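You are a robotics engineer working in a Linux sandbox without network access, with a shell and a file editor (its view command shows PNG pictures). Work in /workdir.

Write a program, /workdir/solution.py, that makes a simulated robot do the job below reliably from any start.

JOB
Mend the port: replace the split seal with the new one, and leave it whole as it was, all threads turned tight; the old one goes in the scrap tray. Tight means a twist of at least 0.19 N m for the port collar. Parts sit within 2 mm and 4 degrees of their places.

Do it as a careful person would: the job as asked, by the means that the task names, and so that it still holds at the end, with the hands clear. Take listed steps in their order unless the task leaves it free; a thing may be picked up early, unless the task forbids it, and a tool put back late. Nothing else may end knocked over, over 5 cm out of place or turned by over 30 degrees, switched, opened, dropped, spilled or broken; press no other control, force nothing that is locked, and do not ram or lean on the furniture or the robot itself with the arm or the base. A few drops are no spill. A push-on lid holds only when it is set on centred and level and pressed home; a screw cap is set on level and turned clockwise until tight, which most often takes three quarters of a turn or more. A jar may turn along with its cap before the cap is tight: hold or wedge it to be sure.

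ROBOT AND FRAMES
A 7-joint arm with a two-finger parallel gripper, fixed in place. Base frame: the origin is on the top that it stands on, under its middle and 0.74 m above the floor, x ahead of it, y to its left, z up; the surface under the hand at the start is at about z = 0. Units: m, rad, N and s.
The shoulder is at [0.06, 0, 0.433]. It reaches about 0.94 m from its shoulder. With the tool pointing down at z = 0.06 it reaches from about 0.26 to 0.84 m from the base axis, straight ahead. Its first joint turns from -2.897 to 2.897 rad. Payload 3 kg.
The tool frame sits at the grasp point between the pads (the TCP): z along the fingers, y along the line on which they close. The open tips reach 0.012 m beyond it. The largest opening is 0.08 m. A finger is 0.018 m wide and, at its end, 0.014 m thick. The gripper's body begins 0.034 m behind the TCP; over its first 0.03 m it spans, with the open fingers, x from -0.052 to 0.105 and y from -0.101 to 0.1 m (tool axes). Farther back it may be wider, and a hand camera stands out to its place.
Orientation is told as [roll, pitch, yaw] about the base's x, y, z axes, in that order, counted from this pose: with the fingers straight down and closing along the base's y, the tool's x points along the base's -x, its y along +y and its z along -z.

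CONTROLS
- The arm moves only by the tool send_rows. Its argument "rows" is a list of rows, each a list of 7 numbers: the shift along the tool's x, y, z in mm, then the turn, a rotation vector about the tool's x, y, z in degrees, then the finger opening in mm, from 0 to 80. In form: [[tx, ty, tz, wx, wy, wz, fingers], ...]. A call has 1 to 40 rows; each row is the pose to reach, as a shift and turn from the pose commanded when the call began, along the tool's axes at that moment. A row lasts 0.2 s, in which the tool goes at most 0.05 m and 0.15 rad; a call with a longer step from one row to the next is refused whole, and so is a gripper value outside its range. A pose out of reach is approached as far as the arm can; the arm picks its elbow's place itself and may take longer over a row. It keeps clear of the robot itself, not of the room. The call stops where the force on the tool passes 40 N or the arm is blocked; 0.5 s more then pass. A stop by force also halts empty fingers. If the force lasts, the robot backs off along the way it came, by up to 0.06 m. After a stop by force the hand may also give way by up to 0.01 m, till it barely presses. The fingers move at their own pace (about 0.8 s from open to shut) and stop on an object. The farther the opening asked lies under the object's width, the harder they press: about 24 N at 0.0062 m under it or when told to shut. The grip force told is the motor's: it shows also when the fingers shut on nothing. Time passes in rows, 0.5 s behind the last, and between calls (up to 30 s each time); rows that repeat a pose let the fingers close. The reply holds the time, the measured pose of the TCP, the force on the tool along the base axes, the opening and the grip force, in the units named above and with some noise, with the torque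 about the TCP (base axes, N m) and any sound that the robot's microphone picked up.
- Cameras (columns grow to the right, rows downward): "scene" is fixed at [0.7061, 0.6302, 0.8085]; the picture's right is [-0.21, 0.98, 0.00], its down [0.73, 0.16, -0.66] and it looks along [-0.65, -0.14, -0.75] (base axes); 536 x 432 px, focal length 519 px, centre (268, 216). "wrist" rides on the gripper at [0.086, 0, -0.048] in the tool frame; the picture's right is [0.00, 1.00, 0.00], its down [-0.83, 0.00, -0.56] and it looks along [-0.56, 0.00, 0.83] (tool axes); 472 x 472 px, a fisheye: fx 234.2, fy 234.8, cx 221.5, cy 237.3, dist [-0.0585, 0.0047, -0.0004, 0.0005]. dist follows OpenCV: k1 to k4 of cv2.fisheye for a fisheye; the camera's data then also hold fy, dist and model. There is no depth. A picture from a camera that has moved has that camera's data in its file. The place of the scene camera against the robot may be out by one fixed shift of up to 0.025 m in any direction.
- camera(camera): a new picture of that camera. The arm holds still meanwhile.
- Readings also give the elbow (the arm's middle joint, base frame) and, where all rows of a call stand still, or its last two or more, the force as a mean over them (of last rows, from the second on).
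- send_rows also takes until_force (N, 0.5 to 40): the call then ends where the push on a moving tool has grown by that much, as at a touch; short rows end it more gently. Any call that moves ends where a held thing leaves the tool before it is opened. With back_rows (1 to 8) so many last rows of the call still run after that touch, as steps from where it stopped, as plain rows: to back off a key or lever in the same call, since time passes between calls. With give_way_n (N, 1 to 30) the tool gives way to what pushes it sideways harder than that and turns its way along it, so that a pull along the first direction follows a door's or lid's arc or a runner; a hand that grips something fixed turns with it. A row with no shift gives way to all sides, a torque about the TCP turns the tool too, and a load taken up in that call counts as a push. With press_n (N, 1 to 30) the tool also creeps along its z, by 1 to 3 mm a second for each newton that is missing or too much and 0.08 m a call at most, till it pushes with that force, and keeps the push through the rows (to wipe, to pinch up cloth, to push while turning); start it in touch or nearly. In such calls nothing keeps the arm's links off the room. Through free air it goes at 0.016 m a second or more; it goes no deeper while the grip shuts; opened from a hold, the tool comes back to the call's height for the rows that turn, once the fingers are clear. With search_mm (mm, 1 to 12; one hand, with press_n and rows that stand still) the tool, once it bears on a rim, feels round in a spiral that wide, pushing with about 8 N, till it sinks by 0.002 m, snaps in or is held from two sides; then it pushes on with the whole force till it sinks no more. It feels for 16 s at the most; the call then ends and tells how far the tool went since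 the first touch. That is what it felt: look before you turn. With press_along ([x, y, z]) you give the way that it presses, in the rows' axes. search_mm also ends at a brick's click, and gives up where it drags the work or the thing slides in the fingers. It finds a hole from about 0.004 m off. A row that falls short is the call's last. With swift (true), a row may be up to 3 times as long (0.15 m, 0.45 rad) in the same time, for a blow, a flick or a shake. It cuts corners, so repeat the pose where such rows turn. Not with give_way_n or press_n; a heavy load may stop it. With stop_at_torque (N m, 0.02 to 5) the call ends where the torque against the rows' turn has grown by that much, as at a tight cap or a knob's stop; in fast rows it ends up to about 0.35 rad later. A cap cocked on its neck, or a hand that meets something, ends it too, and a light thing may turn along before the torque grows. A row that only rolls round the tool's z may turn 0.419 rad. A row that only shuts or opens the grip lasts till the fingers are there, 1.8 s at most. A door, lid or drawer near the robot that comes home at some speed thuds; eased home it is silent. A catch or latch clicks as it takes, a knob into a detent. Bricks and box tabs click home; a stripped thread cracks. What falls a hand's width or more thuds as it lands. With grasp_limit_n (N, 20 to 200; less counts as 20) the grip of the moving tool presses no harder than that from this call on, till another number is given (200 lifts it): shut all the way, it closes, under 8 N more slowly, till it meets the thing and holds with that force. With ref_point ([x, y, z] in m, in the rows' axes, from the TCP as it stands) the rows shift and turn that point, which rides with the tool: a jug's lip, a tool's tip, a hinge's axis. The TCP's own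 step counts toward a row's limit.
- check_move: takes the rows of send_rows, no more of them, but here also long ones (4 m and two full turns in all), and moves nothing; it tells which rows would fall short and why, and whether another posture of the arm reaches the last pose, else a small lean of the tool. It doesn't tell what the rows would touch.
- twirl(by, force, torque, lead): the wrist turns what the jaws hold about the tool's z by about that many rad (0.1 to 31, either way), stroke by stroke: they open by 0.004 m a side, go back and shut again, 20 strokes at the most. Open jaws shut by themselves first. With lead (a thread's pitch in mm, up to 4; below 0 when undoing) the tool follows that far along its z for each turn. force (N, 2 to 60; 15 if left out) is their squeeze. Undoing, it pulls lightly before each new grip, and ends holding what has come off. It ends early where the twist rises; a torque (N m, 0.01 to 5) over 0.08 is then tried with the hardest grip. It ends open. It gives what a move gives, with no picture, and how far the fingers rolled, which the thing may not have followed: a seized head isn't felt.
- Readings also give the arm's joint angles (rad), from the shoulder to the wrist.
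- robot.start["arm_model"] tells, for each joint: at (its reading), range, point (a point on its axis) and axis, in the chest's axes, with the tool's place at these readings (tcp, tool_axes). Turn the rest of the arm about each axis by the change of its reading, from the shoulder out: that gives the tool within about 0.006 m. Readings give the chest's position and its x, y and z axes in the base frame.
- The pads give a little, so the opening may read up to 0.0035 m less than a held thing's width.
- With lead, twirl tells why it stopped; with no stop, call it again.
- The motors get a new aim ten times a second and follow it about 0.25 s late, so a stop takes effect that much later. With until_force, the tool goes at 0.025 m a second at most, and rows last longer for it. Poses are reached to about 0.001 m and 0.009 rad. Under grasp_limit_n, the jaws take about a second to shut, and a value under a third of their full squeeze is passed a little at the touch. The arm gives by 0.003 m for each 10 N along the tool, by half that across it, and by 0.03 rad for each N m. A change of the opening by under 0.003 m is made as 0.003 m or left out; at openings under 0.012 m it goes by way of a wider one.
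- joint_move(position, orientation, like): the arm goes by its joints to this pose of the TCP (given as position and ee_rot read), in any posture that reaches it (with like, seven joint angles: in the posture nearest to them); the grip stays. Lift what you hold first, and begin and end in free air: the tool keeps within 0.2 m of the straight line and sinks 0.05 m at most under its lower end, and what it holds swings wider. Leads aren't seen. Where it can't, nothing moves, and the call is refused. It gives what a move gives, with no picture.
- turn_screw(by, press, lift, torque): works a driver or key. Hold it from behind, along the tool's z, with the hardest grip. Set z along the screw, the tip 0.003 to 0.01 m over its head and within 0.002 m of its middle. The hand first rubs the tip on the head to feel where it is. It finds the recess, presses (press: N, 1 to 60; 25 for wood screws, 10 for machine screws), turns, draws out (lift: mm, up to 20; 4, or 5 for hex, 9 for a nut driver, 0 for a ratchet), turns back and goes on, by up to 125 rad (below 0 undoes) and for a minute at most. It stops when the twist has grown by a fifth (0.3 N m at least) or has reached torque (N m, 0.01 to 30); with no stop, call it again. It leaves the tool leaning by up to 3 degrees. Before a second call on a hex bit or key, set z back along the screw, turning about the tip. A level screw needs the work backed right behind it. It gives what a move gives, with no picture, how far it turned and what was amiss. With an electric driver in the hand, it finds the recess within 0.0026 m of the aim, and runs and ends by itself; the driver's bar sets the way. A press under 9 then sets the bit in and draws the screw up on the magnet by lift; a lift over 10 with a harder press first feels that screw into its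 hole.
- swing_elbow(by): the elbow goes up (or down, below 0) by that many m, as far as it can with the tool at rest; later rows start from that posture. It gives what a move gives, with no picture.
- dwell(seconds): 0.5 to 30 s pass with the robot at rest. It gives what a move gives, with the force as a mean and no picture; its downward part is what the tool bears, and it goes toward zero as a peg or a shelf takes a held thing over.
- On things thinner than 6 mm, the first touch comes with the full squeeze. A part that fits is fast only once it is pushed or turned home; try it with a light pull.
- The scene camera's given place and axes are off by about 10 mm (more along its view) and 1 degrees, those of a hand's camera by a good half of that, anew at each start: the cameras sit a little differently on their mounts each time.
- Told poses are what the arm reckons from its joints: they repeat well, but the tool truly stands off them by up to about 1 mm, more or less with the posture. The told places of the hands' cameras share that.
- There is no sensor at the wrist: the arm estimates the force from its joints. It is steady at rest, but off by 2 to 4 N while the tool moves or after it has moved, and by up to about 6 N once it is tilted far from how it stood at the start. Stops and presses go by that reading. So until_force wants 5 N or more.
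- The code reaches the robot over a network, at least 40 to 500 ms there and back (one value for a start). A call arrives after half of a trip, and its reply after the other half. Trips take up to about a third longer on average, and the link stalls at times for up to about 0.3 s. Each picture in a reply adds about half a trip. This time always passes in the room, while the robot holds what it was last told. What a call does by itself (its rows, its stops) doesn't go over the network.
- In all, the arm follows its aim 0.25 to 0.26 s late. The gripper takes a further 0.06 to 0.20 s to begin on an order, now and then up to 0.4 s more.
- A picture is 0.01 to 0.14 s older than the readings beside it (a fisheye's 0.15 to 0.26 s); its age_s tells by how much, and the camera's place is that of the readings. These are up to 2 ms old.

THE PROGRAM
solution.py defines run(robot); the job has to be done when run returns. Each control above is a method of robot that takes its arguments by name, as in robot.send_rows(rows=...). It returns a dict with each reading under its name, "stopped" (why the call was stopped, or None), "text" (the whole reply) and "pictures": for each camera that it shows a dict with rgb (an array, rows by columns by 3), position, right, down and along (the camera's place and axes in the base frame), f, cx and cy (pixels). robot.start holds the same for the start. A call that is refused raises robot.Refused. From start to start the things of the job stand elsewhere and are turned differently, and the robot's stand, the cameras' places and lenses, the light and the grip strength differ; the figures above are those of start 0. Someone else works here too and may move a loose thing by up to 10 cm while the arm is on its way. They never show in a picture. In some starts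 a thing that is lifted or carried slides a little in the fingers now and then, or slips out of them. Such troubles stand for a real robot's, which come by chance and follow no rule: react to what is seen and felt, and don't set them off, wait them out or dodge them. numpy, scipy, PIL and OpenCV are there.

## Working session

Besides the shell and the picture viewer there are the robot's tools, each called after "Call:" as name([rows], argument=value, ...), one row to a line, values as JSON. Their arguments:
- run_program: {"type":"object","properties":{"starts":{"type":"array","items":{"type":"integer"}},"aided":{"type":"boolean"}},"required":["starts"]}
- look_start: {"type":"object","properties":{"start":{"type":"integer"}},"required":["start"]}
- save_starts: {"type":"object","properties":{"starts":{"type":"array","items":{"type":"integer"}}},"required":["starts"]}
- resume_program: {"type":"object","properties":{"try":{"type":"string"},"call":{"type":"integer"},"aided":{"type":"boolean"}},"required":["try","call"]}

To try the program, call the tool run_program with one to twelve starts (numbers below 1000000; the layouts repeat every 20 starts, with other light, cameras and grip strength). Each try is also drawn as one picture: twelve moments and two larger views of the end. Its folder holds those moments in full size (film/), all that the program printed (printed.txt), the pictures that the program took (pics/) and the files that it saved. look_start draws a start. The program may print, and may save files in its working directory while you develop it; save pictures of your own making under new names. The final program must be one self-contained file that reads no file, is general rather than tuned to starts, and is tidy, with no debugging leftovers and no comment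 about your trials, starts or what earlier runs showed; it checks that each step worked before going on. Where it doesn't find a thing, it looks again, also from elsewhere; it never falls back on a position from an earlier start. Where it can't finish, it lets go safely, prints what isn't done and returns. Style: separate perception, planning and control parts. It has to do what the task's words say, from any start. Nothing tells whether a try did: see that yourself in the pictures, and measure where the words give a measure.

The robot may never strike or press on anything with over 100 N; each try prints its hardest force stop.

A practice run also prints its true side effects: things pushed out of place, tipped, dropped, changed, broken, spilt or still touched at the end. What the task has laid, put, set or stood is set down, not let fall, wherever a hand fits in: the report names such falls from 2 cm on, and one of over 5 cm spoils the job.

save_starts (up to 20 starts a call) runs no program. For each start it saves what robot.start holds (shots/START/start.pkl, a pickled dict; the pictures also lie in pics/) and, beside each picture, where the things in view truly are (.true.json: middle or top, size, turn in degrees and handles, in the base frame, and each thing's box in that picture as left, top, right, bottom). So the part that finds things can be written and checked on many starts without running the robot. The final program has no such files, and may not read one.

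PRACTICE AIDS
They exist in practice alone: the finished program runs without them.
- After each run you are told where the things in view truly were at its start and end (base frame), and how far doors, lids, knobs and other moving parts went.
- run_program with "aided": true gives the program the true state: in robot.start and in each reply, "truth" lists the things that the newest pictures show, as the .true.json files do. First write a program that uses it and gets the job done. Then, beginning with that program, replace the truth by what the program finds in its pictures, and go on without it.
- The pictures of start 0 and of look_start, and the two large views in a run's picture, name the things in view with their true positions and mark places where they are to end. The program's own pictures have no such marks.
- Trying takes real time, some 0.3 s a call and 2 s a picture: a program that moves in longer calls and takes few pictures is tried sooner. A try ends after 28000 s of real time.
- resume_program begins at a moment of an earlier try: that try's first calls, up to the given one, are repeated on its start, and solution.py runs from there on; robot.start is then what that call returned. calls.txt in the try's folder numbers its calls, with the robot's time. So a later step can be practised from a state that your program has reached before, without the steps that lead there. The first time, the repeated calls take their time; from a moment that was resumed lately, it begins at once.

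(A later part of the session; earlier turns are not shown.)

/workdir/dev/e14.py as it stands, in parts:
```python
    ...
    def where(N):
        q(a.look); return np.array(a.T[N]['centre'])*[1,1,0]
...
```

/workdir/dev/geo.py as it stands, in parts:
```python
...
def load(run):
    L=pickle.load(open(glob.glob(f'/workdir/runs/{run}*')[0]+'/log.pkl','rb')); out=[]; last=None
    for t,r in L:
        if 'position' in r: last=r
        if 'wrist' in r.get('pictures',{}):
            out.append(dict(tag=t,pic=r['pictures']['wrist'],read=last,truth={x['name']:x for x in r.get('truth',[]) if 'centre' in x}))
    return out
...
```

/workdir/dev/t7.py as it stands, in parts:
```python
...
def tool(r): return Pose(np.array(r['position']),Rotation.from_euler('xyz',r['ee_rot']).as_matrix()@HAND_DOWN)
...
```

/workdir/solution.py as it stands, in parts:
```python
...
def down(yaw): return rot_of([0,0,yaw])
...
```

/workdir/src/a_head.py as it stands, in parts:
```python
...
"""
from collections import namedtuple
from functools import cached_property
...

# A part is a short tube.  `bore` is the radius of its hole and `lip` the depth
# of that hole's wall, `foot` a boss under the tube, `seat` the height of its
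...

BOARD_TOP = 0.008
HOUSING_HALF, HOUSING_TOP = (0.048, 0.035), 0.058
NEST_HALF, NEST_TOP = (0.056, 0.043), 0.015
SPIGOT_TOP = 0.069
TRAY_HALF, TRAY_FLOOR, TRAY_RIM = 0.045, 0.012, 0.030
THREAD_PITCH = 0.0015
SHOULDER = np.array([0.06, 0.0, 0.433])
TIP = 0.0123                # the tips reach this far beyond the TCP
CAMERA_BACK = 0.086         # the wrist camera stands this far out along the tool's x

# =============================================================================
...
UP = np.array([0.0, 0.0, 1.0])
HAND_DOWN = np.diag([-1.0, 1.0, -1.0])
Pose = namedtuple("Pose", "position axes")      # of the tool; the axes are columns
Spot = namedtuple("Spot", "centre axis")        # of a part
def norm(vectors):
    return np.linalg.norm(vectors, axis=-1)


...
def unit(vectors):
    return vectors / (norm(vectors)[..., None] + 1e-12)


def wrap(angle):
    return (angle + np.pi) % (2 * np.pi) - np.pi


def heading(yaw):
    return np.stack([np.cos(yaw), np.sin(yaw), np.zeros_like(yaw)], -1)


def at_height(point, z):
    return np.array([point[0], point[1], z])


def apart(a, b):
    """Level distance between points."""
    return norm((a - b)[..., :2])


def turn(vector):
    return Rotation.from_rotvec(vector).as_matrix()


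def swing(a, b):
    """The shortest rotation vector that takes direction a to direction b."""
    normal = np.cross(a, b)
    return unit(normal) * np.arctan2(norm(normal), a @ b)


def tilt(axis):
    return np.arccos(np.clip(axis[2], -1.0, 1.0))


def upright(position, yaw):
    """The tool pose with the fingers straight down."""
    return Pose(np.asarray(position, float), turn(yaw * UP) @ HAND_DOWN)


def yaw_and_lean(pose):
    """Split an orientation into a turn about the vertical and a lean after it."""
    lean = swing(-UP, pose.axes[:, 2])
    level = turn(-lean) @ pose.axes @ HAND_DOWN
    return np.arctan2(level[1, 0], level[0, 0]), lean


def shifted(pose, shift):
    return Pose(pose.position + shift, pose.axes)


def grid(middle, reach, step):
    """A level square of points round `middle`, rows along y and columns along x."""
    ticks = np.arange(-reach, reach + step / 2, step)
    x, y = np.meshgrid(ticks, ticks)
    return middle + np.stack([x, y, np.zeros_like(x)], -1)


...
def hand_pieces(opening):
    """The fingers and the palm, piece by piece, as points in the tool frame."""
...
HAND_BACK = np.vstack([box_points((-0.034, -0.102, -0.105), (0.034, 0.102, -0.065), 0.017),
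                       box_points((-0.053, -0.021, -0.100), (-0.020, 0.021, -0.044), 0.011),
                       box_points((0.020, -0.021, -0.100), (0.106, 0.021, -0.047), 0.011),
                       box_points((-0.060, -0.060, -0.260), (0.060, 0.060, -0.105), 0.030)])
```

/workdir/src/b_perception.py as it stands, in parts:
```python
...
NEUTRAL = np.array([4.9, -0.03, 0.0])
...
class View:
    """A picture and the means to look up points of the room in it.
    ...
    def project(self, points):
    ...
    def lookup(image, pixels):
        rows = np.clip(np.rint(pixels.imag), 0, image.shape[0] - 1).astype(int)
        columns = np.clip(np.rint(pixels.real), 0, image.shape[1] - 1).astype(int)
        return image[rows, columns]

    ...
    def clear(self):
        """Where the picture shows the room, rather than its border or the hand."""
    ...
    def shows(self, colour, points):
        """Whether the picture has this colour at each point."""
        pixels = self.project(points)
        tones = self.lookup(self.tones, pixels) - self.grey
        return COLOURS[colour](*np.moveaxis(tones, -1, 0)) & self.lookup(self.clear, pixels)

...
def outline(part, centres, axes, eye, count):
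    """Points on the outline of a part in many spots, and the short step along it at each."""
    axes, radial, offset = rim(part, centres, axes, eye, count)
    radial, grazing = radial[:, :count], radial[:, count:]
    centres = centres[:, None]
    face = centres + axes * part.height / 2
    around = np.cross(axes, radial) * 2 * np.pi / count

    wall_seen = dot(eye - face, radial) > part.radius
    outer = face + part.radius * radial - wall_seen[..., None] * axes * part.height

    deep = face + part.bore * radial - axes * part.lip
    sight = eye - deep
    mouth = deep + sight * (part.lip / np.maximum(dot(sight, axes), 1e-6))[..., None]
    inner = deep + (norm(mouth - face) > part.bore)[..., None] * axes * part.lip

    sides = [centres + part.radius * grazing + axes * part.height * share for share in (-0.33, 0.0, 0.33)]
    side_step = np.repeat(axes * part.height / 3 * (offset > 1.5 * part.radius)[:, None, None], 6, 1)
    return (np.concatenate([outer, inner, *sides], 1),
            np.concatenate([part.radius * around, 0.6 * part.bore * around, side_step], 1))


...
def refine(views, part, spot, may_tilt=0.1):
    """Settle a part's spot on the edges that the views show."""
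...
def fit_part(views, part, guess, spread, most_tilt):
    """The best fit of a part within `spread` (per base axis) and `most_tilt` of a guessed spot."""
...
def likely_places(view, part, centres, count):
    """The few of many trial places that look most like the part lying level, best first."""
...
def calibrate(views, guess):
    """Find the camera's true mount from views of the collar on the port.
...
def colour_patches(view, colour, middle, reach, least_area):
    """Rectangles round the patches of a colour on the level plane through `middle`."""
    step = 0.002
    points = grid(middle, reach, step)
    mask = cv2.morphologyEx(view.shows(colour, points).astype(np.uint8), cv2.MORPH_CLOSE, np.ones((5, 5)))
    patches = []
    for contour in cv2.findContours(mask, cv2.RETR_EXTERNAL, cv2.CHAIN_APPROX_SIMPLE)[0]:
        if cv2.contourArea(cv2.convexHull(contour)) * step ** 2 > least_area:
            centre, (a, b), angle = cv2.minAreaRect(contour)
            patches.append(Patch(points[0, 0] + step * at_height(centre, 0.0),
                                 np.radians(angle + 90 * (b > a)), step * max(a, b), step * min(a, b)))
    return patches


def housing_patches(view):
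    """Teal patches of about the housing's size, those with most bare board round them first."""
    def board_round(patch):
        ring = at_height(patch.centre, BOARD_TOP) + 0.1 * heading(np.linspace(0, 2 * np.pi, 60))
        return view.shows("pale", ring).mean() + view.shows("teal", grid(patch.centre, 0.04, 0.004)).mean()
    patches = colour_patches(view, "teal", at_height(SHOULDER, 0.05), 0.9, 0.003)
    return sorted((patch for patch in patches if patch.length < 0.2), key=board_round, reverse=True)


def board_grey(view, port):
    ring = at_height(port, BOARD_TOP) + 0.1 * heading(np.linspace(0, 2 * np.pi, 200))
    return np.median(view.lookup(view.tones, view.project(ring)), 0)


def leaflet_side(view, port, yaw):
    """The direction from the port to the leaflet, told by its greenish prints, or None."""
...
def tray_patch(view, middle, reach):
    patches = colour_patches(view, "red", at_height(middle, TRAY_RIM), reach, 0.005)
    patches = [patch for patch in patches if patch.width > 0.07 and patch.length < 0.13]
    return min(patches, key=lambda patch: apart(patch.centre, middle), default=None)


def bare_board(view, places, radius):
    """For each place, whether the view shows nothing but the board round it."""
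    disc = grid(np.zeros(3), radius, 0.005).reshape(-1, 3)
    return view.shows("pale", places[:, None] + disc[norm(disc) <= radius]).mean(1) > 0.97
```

View /workdir/dev/z.png

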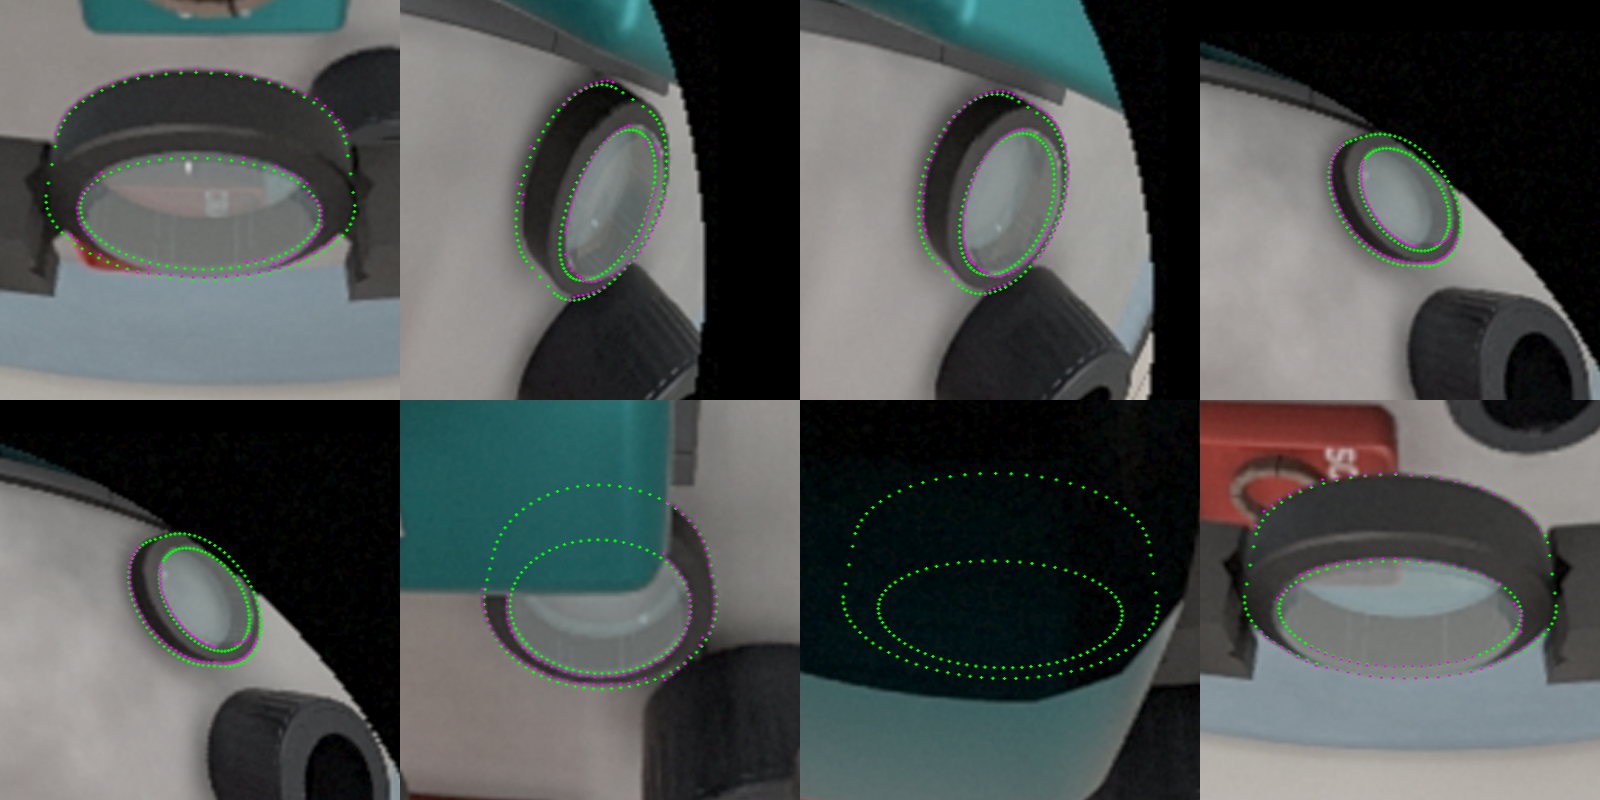

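```bash
cd /workdir; python3 - <<'E'
p='src/a_head.py'; s=open(p).read()
i=s.index('# A part is'); j=s.index('BOARD_TOP =')
s=s[:i]+'''# A part is a short tube with a hole of radius `bore`.  `foot` is a boss under
# the tube, `seat` the height of its middle in the finished port, and `depth`
# how far the tips reach down its side.  Soft parts are taken by their wall.
Part = namedtuple("Part", "name colour radius bore height foot seat depth soft")
COLLAR = Part("port collar", "dark", 0.0253, 0.0165, 0.035, 0.0, 0.0755, 0.020, False)
RING = Part("pressure ring", "pale", 0.020, 0.016, 0.008, 0.0, 0.085, 0.0067, False)
WINDOW = Part("port window", "dark", 0.020, 0.0155, 0.009, 0.003, 0.0765, 0.0075, False)
SPLIT_SEAL = Part("split seal", "brown", 0.020, 0.016, 0.008, 0.0, 0.068, 0.005, True)
NEW_SEAL = SPLIT_SEAL._replace(name="new seal", colour="orange")
NECK = Part("bare neck", "pale", 0.0207, 0.0158, 0.006, 0.0, 0.061, 0.0, False)

'''+s[j:]
s=s.replace('''BOARD_TOP = 0.008
''','''BOARD_HALF, BOARD_TOP = (0.285, 0.125), 0.008
''').replace("SPIGOT_TOP = 0.069\n","")
s=s.replace('''CAMERA_BACK = 0.086         # the wrist camera stands this far out along the tool's x
''','''CAMERA = np.array([0.086, 0.0, -0.048])     # the wrist camera in the tool frame
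''').replace("TIP = 0.0123                # the","TIP = 0.0123                                # the")
s=s.replace('''def grid(''','''def backed(pose, distance):
    return shifted(pose, -distance * pose.axes[:, 2])


def grid(''')
open(p,'w').write(s)

p='src/b_perception.py'; s=open(p).read()
i=s.index('    deep = face'); j=s.index('    sides = [')
s=s[:i].rstrip()+'\n    inner = face + part.bore * radial\n'+s[j:]
s=s.replace('''    step = 0.002
    points = grid(middle, reach, step)''','''    step = reach / 250
    points = grid(middle, reach, step)''')
s=s.replace('def housing_patches(view):','def housing_patches(view, middle, reach):').replace('at_height(SHOULDER, 0.05), 0.9, 0.003)','at_height(middle, HOUSING_TOP), reach, 0.003)')
s+='''def came_along(before, after, colour, middle, reach):
    """Whether the coloured thing at `middle` moved with the hand between two views."""
    points = grid(middle, reach, reach / 60)
    was = before.shows(colour, points)
    moved = points + after.tool.position - before.tool.position
    both = before.lookup(before.clear, before.project(points)) & after.lookup(after.clear, after.project(points))
    return ((was ^ after.shows(colour, moved)) & both).sum() < ((was ^ after.shows(colour, points)) & both).sum()


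def matches(fit):
    return fit.edge > 0.33 and fit.colour > 0.45


'''
open(p,'w').write(s)
E
cat > src/c_planning.py <<'E'
# =============================================================================
# Planning
# =============================================================================

REACH = (0.22, 0.77)        # level distance of the TCP from the shoulder
WRIST_MIDDLE = 0.785        # yaw, counted from the arm's bearing, in the middle of the wrist's range
WRIST_PLAY = 2.55           # how far the hand may turn from there
YAWS = np.linspace(0, 2 * np.pi, 24, endpoint=False)
LEVEL = np.radians(7)       # a part that seems tilted by less lies level
MOST_LEAN = np.radians(42)

Solid = namedtuple("Solid", "centre axes half round")   # a box, or a cylinder along its z
Grasp = namedtuple("Grasp", "pose opening")
Hold = namedtuple("Hold", "part spot opening")          # the spot is in the tool frame


def block(middle, yaw, half, bottom, top):
    return Solid(at_height(middle, (bottom + top) / 2), turn(yaw * UP), np.array([*half, (top - bottom) / 2]), False)


def cylinder(spot, radius, height):
    return Solid(spot.centre, turn(swing(UP, spot.axis)), np.array([radius, height / 2]), True)


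def distance(solid, points):
    local = abs((points - solid.centre) @ solid.axes)
    if solid.round:
        local = np.stack([norm(local[..., :2]), local[..., 2]], -1)
    excess = local - solid.half
    return norm(np.maximum(excess, 0)) + np.minimum(excess.max(-1), 0)


def clearance(solids, points):
    return np.min([distance(solid, points) for solid in solids], 0)


class Bench:
    """What is known of the things on the bench."""

    def __init__(self):
        self.port = None        # the port's axis, at z = 0
        self.yaw = 0.0          # of the long sides of housing and board
        self.leaflet = None     # the direction in which it stands
        self.tray = None
        self.spots = {}         # where each part that is not in the hand was last

    def seat(self, part):
        return Spot(at_height(self.port, part.seat), UP)

    def floors(self):
        """The solids whose tops things can lie on."""
        solids = [block(SHOULDER, 0.0, (1.2, 1.2), -0.1, 0.0)]
        if self.port is not None:
            solids += [block(self.port, self.yaw, BOARD_HALF, -0.1, BOARD_TOP),
                       block(self.port, self.yaw, HOUSING_HALF, 0.0, HOUSING_TOP)]
        if self.tray is not None:
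            solids.append(block(self.tray.centre, self.tray.yaw, (TRAY_HALF, TRAY_HALF), 0.0, TRAY_FLOOR))
        return solids

    def obstacles(self, without=None):
        solids = [block((-0.02, 0.037), 0.0, (0.18, 0.185), 0.0, 0.102),     # the robot's stand
                  cylinder(Spot(at_height(SHOULDER, 0.25), UP), 0.11, 0.5)]
        solids += [cylinder(spot, part.radius, part.height) for part, spot in self.spots.items() if part != without]
        if self.port is not None:
            solids += [block(self.port, self.yaw, NEST_HALF, 0.0, NEST_TOP),
                       block(self.port, self.yaw, HOUSING_HALF, 0.0, HOUSING_TOP),
                       cylinder(self.seat(NECK), NECK.radius, NECK.height)]
        if self.tray is not None:
            solids += [block(self.tray.centre + (TRAY_HALF - 0.002) * heading(side), side, (0.003, TRAY_HALF),
                             0.0, TRAY_RIM) for side in self.tray.yaw + np.arange(4) * np.pi / 2]
        if self.leaflet is not None:
            axes = turn(0.33 * np.cross(UP, self.leaflet)) @ turn(np.arctan2(*self.leaflet[1::-1]) * UP)
            half = np.array([0.03, 0.3, 0.15])
            solids.append(Solid(self.port + 0.148 * self.leaflet + axes @ (half * (1, 0, 1)), axes, half, False))
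        return solids

    def floor(self, points):
        """The height of what lies under each point."""
        heights = np.zeros(points.shape[:-1])
        for solid in self.floors():
            under = (abs((points - solid.centre) @ solid.axes)[..., :2] < solid.half[:2]).all(-1)
            heights = np.where(under, np.maximum(heights, solid.centre[2] + solid.half[2]), heights)
        return heights

    def resting(self, part, points):
        """The middle of the part lying level at each point."""
        heights = self.floor(points) + part.foot + part.height / 2
        heights = np.where(apart(points, self.port) < 0.02, part.seat, heights)
        return np.concatenate([points[..., :2], heights[..., None]], -1)

    def on_port(self, part, spot):
        """Whether the part is on its seat, or only needs pressing or screwing down."""
        return apart(spot.centre, self.port) < 0.003 and abs(spot.centre[2] - part.seat) < 0.007 \
            and tilt(spot.axis) < 1.5 * LEVEL

    def in_tray(self, spot):
        return self.tray is not None and spot.centre[2] < TRAY_RIM and \
            abs((spot.centre - self.tray.centre) @ turn(self.tray.yaw * UP))[:2].max() < TRAY_HALF - 0.015

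    def lies_flat(self, part, spot):
        return tilt(spot.axis) < LEVEL and abs(spot.centre[2] - self.resting(part, spot.centre)[2]) < 0.003

    def lies_aside(self, part, spot):
        return self.lies_flat(part, spot) and not self.in_tray(spot) \
            and self.floor(spot.centre) < HOUSING_TOP


def bearing(position):
    return np.arctan2(position[1] - SHOULDER[1], position[0] - SHOULDER[0])


def unwound(yaw, position):
    """The value of a yaw that lies within the wrist's range at this position."""
    middle = bearing(position) + WRIST_MIDDLE
    return middle + wrap(yaw - middle)


def between(start, goal, shares):
    """Poses on the way from start to goal, turning the way that the wrist allows."""
    (yaw0, lean0), (yaw1, lean1) = yaw_and_lean(start), yaw_and_lean(goal)
    yaw0, yaw1 = unwound(yaw0, start.position), unwound(yaw1, goal.position)
    return [Pose(start.position + share * (goal.position - start.position),
                 turn(lean0 + share * (lean1 - lean0)) @ turn((yaw0 + share * (yaw1 - yaw0)) * UP) @ HAND_DOWN)
            for share in shares]


def turning(start, goal):
    """The angle that the hand turns through between two poses."""
    (yaw0, lean0), (yaw1, lean1) = yaw_and_lean(start), yaw_and_lean(goal)
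    return np.hypot(unwound(yaw1, goal.position) - unwound(yaw0, start.position), norm(lean1 - lean0))


def reachable(pose):
    yaw, lean = yaw_and_lean(pose)
    wrist = pose.position - 0.2 * pose.axes[:, 2]
    return (REACH[0] < apart(wrist, SHOULDER) < REACH[1] and norm(lean) <= MOST_LEAN
            and abs(wrap(yaw - bearing(wrist) - WRIST_MIDDLE)) < WRIST_PLAY)


def carried(pose, spot):
    """A spot given in the tool frame, in the base frame."""
    return Spot(pose.position + pose.axes @ spot.centre, pose.axes @ spot.axis)


def part_points(part, spot):
    radial = heading(YAWS) @ turn(swing(UP, spot.axis)).T * part.radius
    return np.vstack([spot.centre + radial + spot.axis * (part.height / 2 + part.foot) * end for end in (-1, 1)])


def in_sight(solids, pose, part, spot):
    """The share of the part that the wrist camera sees past the solids."""
    eye = pose.position + pose.axes @ CAMERA
    targets = part_points(part, spot)[len(YAWS)::2]
    lines = targets + np.linspace(0.06, 0.7, 12)[:, None, None] * (eye - targets)
    return (clearance(solids, lines).min(0) > 0).mean()


def choose(bench, now, options, opening, without=None, way=None):
    """The best of (pose, cost) options for the hand, or None if none is free.

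    Room round the hand counts for a pose and turning from `now` against it.
    With `way`, the hand also has to be free that far back along its fingers.
    """
    obstacles, floors = bench.obstacles(without), bench.floors()
    pieces = hand_pieces(opening)
    fingers, body = np.vstack(pieces[:4]), np.vstack(pieces[4:] + [HAND_BACK])
    if way is not None:
        fingers = np.vstack([fingers - share * way * UP for share in (0.0, 0.33, 0.66, 1.0)])
    best, best_cost = None, np.inf
    for pose, cost in options:
        cost += 0.1 * turning(now, pose)
        if cost >= best_cost or not reachable(pose):
            continue
        tips = pose.position + fingers @ pose.axes.T
        finger_room = clearance(obstacles, tips).min()
        body_room = clearance(obstacles + floors, pose.position + body @ pose.axes.T).min()
        if finger_room > 0.0005 and body_room > 0.003 and clearance(floors, tips).min() > 0:
            cost += max(0.0, 1 - finger_room / 0.006) + max(0.0, 1 - body_room / 0.02)
            if cost < best_cost:
                best, best_cost = pose, cost
    return best


def overhead_pose(bench, now, target, height, opening):
    """A pose with the wrist camera straight over the target, as low from `height` on as is free."""
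    for z in np.arange(height, 0.45, 0.03):
        poses = [upright(at_height(target, z) + CAMERA[0] * heading(yaw), yaw) for yaw in YAWS]
        pose = choose(bench, now, [(pose, 0.0) for pose in poses], opening)
        if pose is not None:
            return pose
    return None


def aslant_pose(bench, now, part, spot, opening):
    """A pose with the fingers over the part and the wrist camera's sight of it free."""
    obstacles = bench.obstacles(part)
    for z in part_points(part, spot)[:, 2].max() + np.arange(0.04, 0.25, 0.025):
        poses = [upright(at_height(spot.centre, z), yaw) for yaw in YAWS]
        sights = [in_sight(obstacles, pose, part, spot) for pose in poses]
        pose = choose(bench, now, [(pose, 3 * (1 - sight)) for pose, sight in zip(poses, sights) if sight > 0.7],
                      opening)
        if pose is not None:
            return pose
    return None


def grip_offset(part):
    """How far the TCP stands from the part's axis, along the tool's y."""
    return part.radius - 0.0025 if part.soft else 0.0


def plan_grasp(bench, now, part, spot):
    """A free grasp: across a hard part or on the wall of a soft one, square to it where possible."""
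    frame = turn(swing(UP, spot.axis))
    floors = bench.floors()
    for opening in (0.016, 0.013) if part.soft else 2 * part.radius + np.array([0.015, 0.007]):
        tips = np.vstack(hand_pieces(opening)[:4])
        options = []
        for closing in heading(YAWS) @ frame.T:
            steepest = unit(-UP + closing * closing[2])
            for share in (0.0,) if tilt(spot.axis) < LEVEL else (0.0, 0.5, 1.0):
                approach = turn(share * swing(-spot.axis, steepest)) @ -spot.axis
                skew = np.arccos(np.clip(-approach @ spot.axis, -1, 1))
                past_middle = (part.depth - part.height / 2) * np.cos(skew) + 0.004 * np.sin(skew)
                pose = Pose(spot.centre + grip_offset(part) * closing + (past_middle - TIP) * approach,
                            np.column_stack([np.cross(closing, approach), closing, approach]))
                short = max(0.0, 0.001 - clearance(floors, pose.position + tips @ pose.axes.T).min())
                if short < 0.003 and not (part.soft and skew > 0.7):
                    options.append((backed(pose, short * 1.2), 1.5 * skew + 0.5 * tilt(-approach) + 300 * short))
        pose = choose(bench, now, options, opening, part, way=0.03)
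        if pose is not None:
            return Grasp(pose, opening)
    return None


def hold_of(part, spot, pose, opening):
    """Where a part comes to lie in the hand when the fingers shut on it."""
    centre, axis = (spot.centre - pose.position) @ pose.axes, spot.axis @ pose.axes
    return Hold(part, Spot(centre * (1, 0, 1) - (0, grip_offset(part), 0), unit(axis * (1, 0, 1))), opening)


def laying_poses(hold, point):
    """(pose, cost) options that bring the held part down on a point of a floor, level if they can."""
    part, options = hold.part, []
    righting = swing(HAND_DOWN @ hold.spot.axis, UP)
    for share in (1.0,) if norm(righting) < LEVEL else (1.0, 0.75, 0.5, 0.25, 0.0):
        for yaw in YAWS:
            axes = turn(yaw * UP) @ turn(share * righting) @ HAND_DOWN
            spot = carried(Pose(np.zeros(3), axes), hold.spot)
            lowest = part_points(part, spot)[:, 2].min()
            options.append((Pose(point - at_height(spot.centre, lowest), axes), 3 * tilt(spot.axis)))
    return options


def plan_set_aside(bench, now, hold, view):
    """A pose that sets the held part on bare board, near the port yet well clear of everything."""
    part = hold.part
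    places = grid(at_height(bench.port, BOARD_TOP), 0.25, 0.0125).reshape(-1, 3)
    inside = np.array(BOARD_HALF) - part.radius - abs((places - bench.port) @ turn(bench.yaw * UP))[:, :2]
    room = clearance(bench.obstacles(), places + 0.005 * UP) - part.radius
    cost = (apart(places, bench.port) + 2 * np.maximum(0.04 - room, 0)
            + 2 * np.maximum(0.03 - inside.min(1), 0) + 0.05 * ~bare_board(view, places, part.radius + 0.005))
    usable = (inside.min(1) > 0.008) & (room > 0.015)
    for place in places[usable][np.argsort(cost[usable])][:40]:
        pose = choose(bench, now, laying_poses(hold, place), hold.opening, way=0.03)
        if pose is not None:
            return pose
    return None


def plan_route(bench, start, goal, opening, hold):
    """Up, across and down, at the least height that keeps the hand and its load clear."""
    points = np.vstack(hand_pieces(opening) + [HAND_BACK] + ([part_points(hold.part, hold.spot)] if hold else []))
    solids = bench.obstacles() + bench.floors()
    count = int(max(apart(start.position, goal.position) / 0.015, turning(start, goal) / 0.15)) + 2
    way = between(start, goal, np.linspace(0, 1, count))
    swept = np.vstack([at_height(pose.position, 0.0) + points @ pose.axes.T for pose in way])
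    height = max(start.position[2], goal.position[2])
    while height < 0.45:
        lack = 0.010 - clearance(solids, swept + height * UP).min()
        if lack <= 0:
            break
        height += max(lack, 0.004)
    return [Pose(at_height(pose.position, height), pose.axes) for pose in (start, goal)] + [goal]


def search_stations(bench, middle):
    """(place, height) for views over ever more of the bench, beginning round `middle`."""
    along, across = heading(bench.yaw), heading(bench.yaw + np.pi / 2)
    places = [bench.port + x * along + y * across
              for x in (-0.3, -0.18, -0.06, 0.06, 0.18, 0.3) for y in (-0.22, -0.08, 0.08)]
    if bench.leaflet is not None and bench.leaflet @ across < 0:
        places = [2 * bench.port - place for place in places]
    places.sort(key=lambda place: apart(place, middle))
    return [(middle, 0.2), (bench.port, 0.33)] + [(place, 0.17) for place in places]


E
cat > src/d_control.py <<'E'
# =============================================================================
# Control
# =============================================================================

class Setback(Exception):
    """A step went wrong in a way that is worth another try."""


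class Slipped(Setback):
    """The held part left the fingers."""


class Unfinished(Exception):
    """The job cannot go on."""


class Arm:
    """Moves the tool to poses in the base frame.

    Rows count from the pose last commanded, which the robot does not tell, so
    `aim` keeps track of it.
    """

    def __init__(self, robot):
        self.robot = robot
        self.reading = robot.start
        self.opening = robot.start["finger_gap"]
        self.aim = self.pose

    @property
    def pose(self):
        return Pose(np.array(self.reading["position"], float),
                    Rotation.from_euler("xyz", self.reading["ee_rot"]).as_matrix() @ HAND_DOWN)

    @property
    def gap(self):
        return self.reading["finger_gap"]

    def send(self, poses, **options):
        """Run through the poses; returns whether the call was stopped."""
        rows = [[*1000 * (pose.position - self.aim.position) @ self.aim.axes,
                 *Rotation.from_matrix(self.aim.axes.T @ pose.axes).as_rotvec(degrees=True), 1000 * self.opening]
                for pose in poses]
        try:
            self.reading = self.robot.send_rows(rows=np.round(rows, 4).tolist(), **options)
        except self.robot.Refused as refusal:
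            raise Setback(f"a move was refused ({refusal})") from refusal
        stopped = self.reading["stopped"]
        self.aim = self.pose if stopped or "press_n" in options else poses[-1]
        if stopped and "left the tool" in stopped:
            raise Slipped("the part slipped out of the fingers")
        return bool(stopped)

    def move(self, goal, pace=0.04, spin=0.14, **options):
        """Go straight to a pose at `pace` and `spin` a row at most; returns whether it was stopped."""
        angle = turning(self.aim, goal)
        count = int(np.ceil(max(norm(goal.position - self.aim.position) / pace, angle / spin, 1)))
        if count > 40 or angle > 3.1:
            halfway, = between(self.aim, goal, [0.5])
            return self.move(halfway, pace, spin, **options) or self.move(goal, pace, spin, **options)
        return self.send(between(self.aim, goal, np.arange(1, count + 1) / count), **options)

    def travel(self, goal, pace=0.04):
        """Go to a pose through free air, and set `aim` right by where the tool arrives."""
        if norm(goal.position - self.aim.position) < 0.001 and turning(self.aim, goal) < 0.01:
            return
        if self.move(goal, pace):
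            raise Setback(f"the arm was stopped on its way ({self.reading['stopped']})")
        off, askew = norm(self.pose.position - goal.position), turning(goal, self.pose)
        self.aim, = between(goal, self.pose, [1.0 if off > 0.0015 or askew > 0.015 else 0.4])
        if off > 0.008 or askew > 0.08:
            raise Setback("a pose was out of reach")

    def feel(self, goal):
        """Go slowly toward a pose until something is touched; returns how far short the tool stays."""
        if self.move(goal, 0.002, until_force=5):
            return max(norm(goal.position - self.pose.position), 1e-6)
        return 0.0

    def press(self, force):
        self.send([self.aim] * 10, press_n=force)

    def roll(self, angle, spin, **options):
        """Turn about the vertical as a nut on the port's thread does; returns whether it was stopped."""
        goal = Pose(self.aim.position + angle * THREAD_PITCH / (2 * np.pi) * UP, turn(angle * UP) @ self.aim.axes)
        return self.move(goal, spin=spin, **options)

    def open(self, opening):
        if abs(opening - self.opening) > 0.001:
            self.opening = opening
            self.send([self.aim])

    def shut(self, force):
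        self.opening = 0.0
        self.send([self.aim] * 2, grasp_limit_n=force)

    def rest(self):
        self.reading = self.robot.dwell(seconds=0.5)

    def twist(self):
        """The torque against turning clockwise, as seen from above."""
        return self.reading["moment"][2]

    def picture(self, camera):
        self.rest()
        return self.robot.camera(camera=camera)["pictures"][camera]


E
cat > src/e_job.py <<'E'
# =============================================================================
# The job
# =============================================================================

SURVEY_HEIGHT = 0.36        # of the TCP: above the leaflet
STROKE = 3.0                # how far the collar is turned with one grip
TIGHT = 0.45                # N m read at the hand: the twist asked for plus the reading's error
TRIES = 12


class Job:
    def __init__(self, robot):
        self.arm = Arm(robot)
        self.bench = Bench()
        self.mount, self.grey = np.zeros(6), NEUTRAL
        self.overview = None        # a view of the whole board
        self.hold = None
        self.tops = {}              # the height of the tips on each layer of the port as it was
        self.to_do = ["take the port apart", "put the split seal in the scrap tray",
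                      "fit the new seal, the window and the pressure ring", "screw the collar on tight"]

    # ---- the course of the job ----

    def run(self):
        self.persist(self.get_bearings)
        for part in (COLLAR, RING, WINDOW):
            self.persist(self.lay_aside, part)
        self.to_do.pop(0)
        self.persist(self.scrap)
        self.to_do.pop(0)
        self.build()
        self.to_do = ["put the split seal in the scrap tray"]
        self.persist(self.scrap)
        self.to_do = []

    def attempt(self, step, *arguments):
        """Run a step; after a setback, get the hand free again and return 0."""
        try:
            return step(*arguments)
        except Setback as setback:
            print(f"Trying again: {setback}.")
            self.get_free()
            return 0

    def persist(self, step, *arguments):
        """Repeat a step, which acts or else returns True, until it sees that its aim is met."""
        if not any(self.attempt(step, *arguments) for _ in range(TRIES)):
            raise Unfinished("a step failed again and again")

    def lay_aside(self, part):
        spot = self.find(part)
        if self.bench.lies_aside(part, spot):
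            return True
        self.take(part, spot)
        self.set_aside()
        return False

    def scrap(self):
        spot = self.find(SPLIT_SEAL)
        if self.bench.tray is None or apart(spot.centre, self.bench.tray.centre) < 0.15:
            self.find_tray()
        if self.bench.in_tray(spot):
            return True
        self.take(SPLIT_SEAL, spot)
        self.find_tray()
        self.lay(choose(self.bench, self.arm.aim, laying_poses(self.hold, at_height(self.bench.tray.centre, TRAY_FLOOR)),
                        self.hold.opening, way=0.03))
        return False

    def build(self):
        """Fit the parts in turn, going back a layer whenever the one below turns out to be amiss."""
        layers = [NECK, NEW_SEAL, WINDOW, RING, COLLAR]
        layer = 1
        for _ in range(4 * TRIES):
            layer = max(1, layer + self.attempt(self.fit, layers[layer], layers[layer - 1]))
            if layer == len(layers):
                return
        if layers[layer] == COLLAR:
            self.to_do.pop(0)
        raise Unfinished(f"the {layers[layer].name} would not go home")

    def fit(self, part, base):
        """Returns 1 once the part is seen and felt to be home, -1 if its base is not, and else 0."""
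        known = self.bench.spots.get(part)
        ready = (known is None or apart(known.centre, self.bench.port) > 0.05) and self.tops_the_port(base)
        expected_aside = known is None or apart(known.centre, self.bench.port) > 0.05
        spot = self.find(part)
        if self.bench.on_port(part, spot) and self.make_fast(part, spot):
            return 1
        if not ready and apart(spot.centre, self.bench.port) > 0.05 and self.bench.lies_aside(part, spot):
            return -1 if expected_aside else 0
        self.take(part, self.bench.spots[part])
        if ready and tilt(spot.axis) < LEVEL:
            self.put_on_port()
        else:
            self.set_aside()
        return 0

    def get_free(self):
        """Set down what the hand still holds, open it and lift it off."""
        for _ in range(3):
            try:
                if self.hold is not None:
                    self.set_aside()
                self.arm.open(max(self.arm.opening, min(self.arm.gap + 0.012, 0.08)))
                self.arm.travel(shifted(self.arm.aim, 0.02 * UP), 0.01)
                return
            except Setback as setback:
                print(f"While getting the hand free: {setback}.")

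    def withdraw(self):
        self.get_free()
        try:
            self.arm.travel(Pose(at_height(self.arm.aim.position, SURVEY_HEIGHT), self.arm.aim.axes))
        except Setback as setback:
            print(f"The hand could not withdraw: {setback}.")

    # ---- looking ----

    def look(self):
        return View(self.arm.picture("wrist"), self.mount, self.grey, self.arm.pose, self.arm.gap)

    def look_from(self, pose):
        if pose is None:
            raise Setback("there is no free place to look from")
        self.go(pose)
        return self.look()

    def overhead(self, target, height):
        return overhead_pose(self.bench, self.arm.aim, target, height, self.arm.opening)

    def close_over(self, point):
        return self.overhead(point, max(point[2] + 0.06, 0.11))

    def get_bearings(self):
        """Find the housing, calibrate the wrist camera on its collar and survey the board."""
        arm, bench = self.arm, self.bench
        arm.travel(Pose(at_height(arm.aim.position, max(arm.aim.position[2], SURVEY_HEIGHT)), arm.aim.axes))
        view, housing = self.find_housing()
        self.grey = view.grey = board_grey(view, housing.centre)
        bench.port, bench.yaw = at_height(housing.centre, 0.0), housing.yaw
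        bench.leaflet = leaflet_side(view, bench.port, bench.yaw)
        bench.spots = {part: bench.seat(part) for part in (COLLAR, RING, WINDOW, SPLIT_SEAL)}

        self.mount = np.zeros(6)
        views = []
        for yaw in bearing(bench.port) + WRIST_MIDDLE + np.array([-0.5, 0.0, 0.5]) * np.pi:
            for pose in (upright(at_height(bench.port, 0.15) + CAMERA[0] * heading(yaw), yaw),
                         upright(at_height(bench.port, 0.13), yaw)):
                if choose(bench, pose, [(pose, 0.0)], arm.opening) is not None:
                    views.append(self.look_from(pose))
        views.append(self.look_from(self.overhead(bench.port, 0.22)))
        self.mount, collar, miss = calibrate(views, bench.seat(COLLAR).centre)
        if miss > 0.6:
            raise Setback("the views of the collar do not agree")
        bench.port = at_height(collar, 0.0)
        bench.spots = {part: bench.seat(part) for part in bench.spots}
        bench.yaw = next(iter(housing_patches(views[-1], bench.port, 0.15)), housing).yaw

        view.mount = self.mount
        self.overview = view
        bench.tray = tray_patch(view, bench.port, 0.45)
        self.find(NEW_SEAL)
        return True

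    def find_housing(self):
        """Look where the scene camera shows something like the housing, then all round."""
        hints = [patch.centre for patch in housing_patches(View(self.arm.picture("scene")), SHOULDER, 0.9)]
        hints += [SHOULDER + 0.4 * heading(angle) for angle in (0.0, 0.7, 1.4, 0.7, -0.7, -1.4)]
        for hint in hints:
            for _ in range(3):
                pose = self.overhead(hint, SURVEY_HEIGHT)
                if pose is None:
                    break
                view = self.look_from(pose)
                patches = housing_patches(view, hint, 0.45)
                if not patches:
                    break
                patch, hint = patches[0], patches[0].centre
                if apart(view.eye, patch.centre) < 0.05:
                    if norm(np.array([patch.length, patch.width]) / 2 - HOUSING_HALF) < 0.01:
                        return view, patch
                    break
        raise Unfinished("the housing is nowhere to be seen")

    def find_tray(self):
        middle = self.bench.port if self.bench.tray is None else self.bench.tray.centre
        for place, height in [(middle, 0.12)] + search_stations(self.bench, middle):
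            for _ in range(3):
                pose = self.overhead(place, height)
                if pose is None:
                    break
                view = self.look_from(pose)
                tray = tray_patch(view, place, 0.1 + height)
                if tray is None:
                    break
                self.bench.tray, place, height = tray, tray.centre, 0.12
                if apart(view.eye, tray.centre) < 0.03:
                    return
        raise Unfinished("the scrap tray is nowhere to be seen")

    def find(self, part):
        """Look for a part where it was last, then further afield; returns its spot."""
        known = self.bench.spots.get(part)
        middle = self.bench.port if known is None else known.centre
        if known is None:
            spot = self.search(part, self.overview, middle, 0.36)
        else:
            view = self.look_from(self.close_over(middle))
            spot = self.inspect(part, known, view) or self.search(part, view, middle, 0.13)
        for place, height in search_stations(self.bench, middle) if spot is None else ():
            pose = self.overhead(place, height)
            spot = pose and self.search(part, self.look_from(pose), place, 1.1 * height)
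            if spot:
                break
        if not spot:
            raise Unfinished(f"the {part.name} is nowhere to be seen")
        self.bench.spots[part] = spot
        return spot

    def search(self, part, view, middle, reach):
        """Take a close look at whatever resembles the part in a view."""
        places = self.bench.resting(part, grid(middle, reach, 0.0025).reshape(-1, 3))
        places = places[clearance(self.bench.obstacles(part), places) > 0]
        fits = [fit_part([view], part, Spot(place, UP), 0.012, np.pi / 2) for place in likely_places(view, part, places, 4)]
        for fit in sorted(fits, key=lambda fit: -fit.edge * fit.colour):
            pose = self.close_over(fit.spot.centre) if fit.edge > 0.25 and fit.colour > 0.3 else None
            spot = pose and self.inspect(part, fit.spot, self.look_from(pose))
            if spot:
                return spot
        return None

    def inspect(self, part, guess, above):
        """The part's spot from a view from above and one from the side, or None if it is not there."""
        fit = fit_part([above], part, guess, 0.012, np.pi / 2)
        pose = aslant_pose(self.bench, self.arm.aim, part, fit.spot, self.arm.opening) if matches(fit) else None
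        if pose is None:
            return None
        fit = fit_part([above, self.look_from(pose)], part, Spot(fit.spot.centre, UP), (0.005, 0.005, 0.015), np.pi / 2)
        if not matches(fit):
            return None
        spot = Spot(fit.spot.centre, fit.spot.axis * np.sign(fit.spot.axis[2]))
        if self.bench.lies_flat(part, spot):
            level = refine([above], part, Spot(spot.centre, UP), 0.0).spot
            return Spot(self.bench.resting(part, level.centre), UP)
        return spot

    def tops_the_port(self, part):
        """Whether this part is the top of the port and in its place; if so, the port's place is renewed."""
        seat = self.bench.seat(part)
        fit = fit_part([self.look_from(self.close_over(seat.centre))], part, seat, (0.005, 0.005, 0.002), 0.0)
        if not matches(fit) or fit.colour < 0.7 or apart(fit.spot.centre, seat.centre) > 0.0035:
            return False
        self.bench.port = at_height(fit.spot.centre, 0.0)
        return True

    # ---- handling ----

    def go(self, goal):
        route = plan_route(self.bench, self.arm.aim, goal, max(self.arm.opening, self.arm.gap), self.hold)
        with self.minding_the_load():
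            for pose in route:
                self.arm.travel(pose, 0.025 if self.hold else 0.045)

    @contextmanager
    def minding_the_load(self):
        """If the held part slips out, note that it lies somewhere under the hand."""
        try:
            yield
        except Slipped:
            self.let_go(falls=True)
            raise

    def let_go(self, falls=False):
        if self.hold is not None:
            hold, self.hold = self.hold, None
            centre = carried(self.arm.pose, hold.spot).centre
            self.bench.spots[hold.part] = Spot(self.bench.resting(hold.part, centre) if falls else centre, UP)
            self.arm.open(hold.opening)

    def reach_over_port(self, height, opening, yaw=None):
        """Bring the open hand over the port, with the TCP at this height."""
        poses = [upright(at_height(self.bench.port, height), each) for each in (YAWS if yaw is None else [yaw])]
        pose = choose(self.bench, self.arm.aim, [(pose, 0.0) for pose in poses], opening)
        if pose is None:
            raise Setback("there is no room over the port")
        self.arm.open(opening)
        self.go(pose)

    def feel_top(self, part, force=0.0):
        """The height at which both tips come to rest on the port's top part, after pressing it with `force`."""
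        arm = self.arm
        top = part.seat + part.height / 2 + TIP
        self.reach_over_port(top + 0.016, 0.026)
        above = arm.aim
        touched = arm.feel(shifted(above, -0.019 * UP))
        if touched and force:
            arm.press(force)
            arm.travel(shifted(arm.aim, 0.012 * UP), 0.004)
            touched = arm.feel(shifted(above, -0.019 * UP))
        height = arm.pose.position[2]
        arm.travel(shifted(arm.aim, 0.015 * UP), 0.005)
        if not touched:
            raise Setback(f"the tips did not meet the {part.name}")
        return height

    def take(self, part, spot):
        arm, bench = self.arm, self.bench
        on_port = bench.on_port(part, spot)
        if on_port and part.seat not in self.tops:
            bench.port = at_height(spot.centre, 0.0)
            self.tops[part.seat] = self.feel_top(part)
        if on_port and part == COLLAR:
            self.unscrew(spot)
        else:
            grasp = plan_grasp(bench, arm.aim, part, spot)
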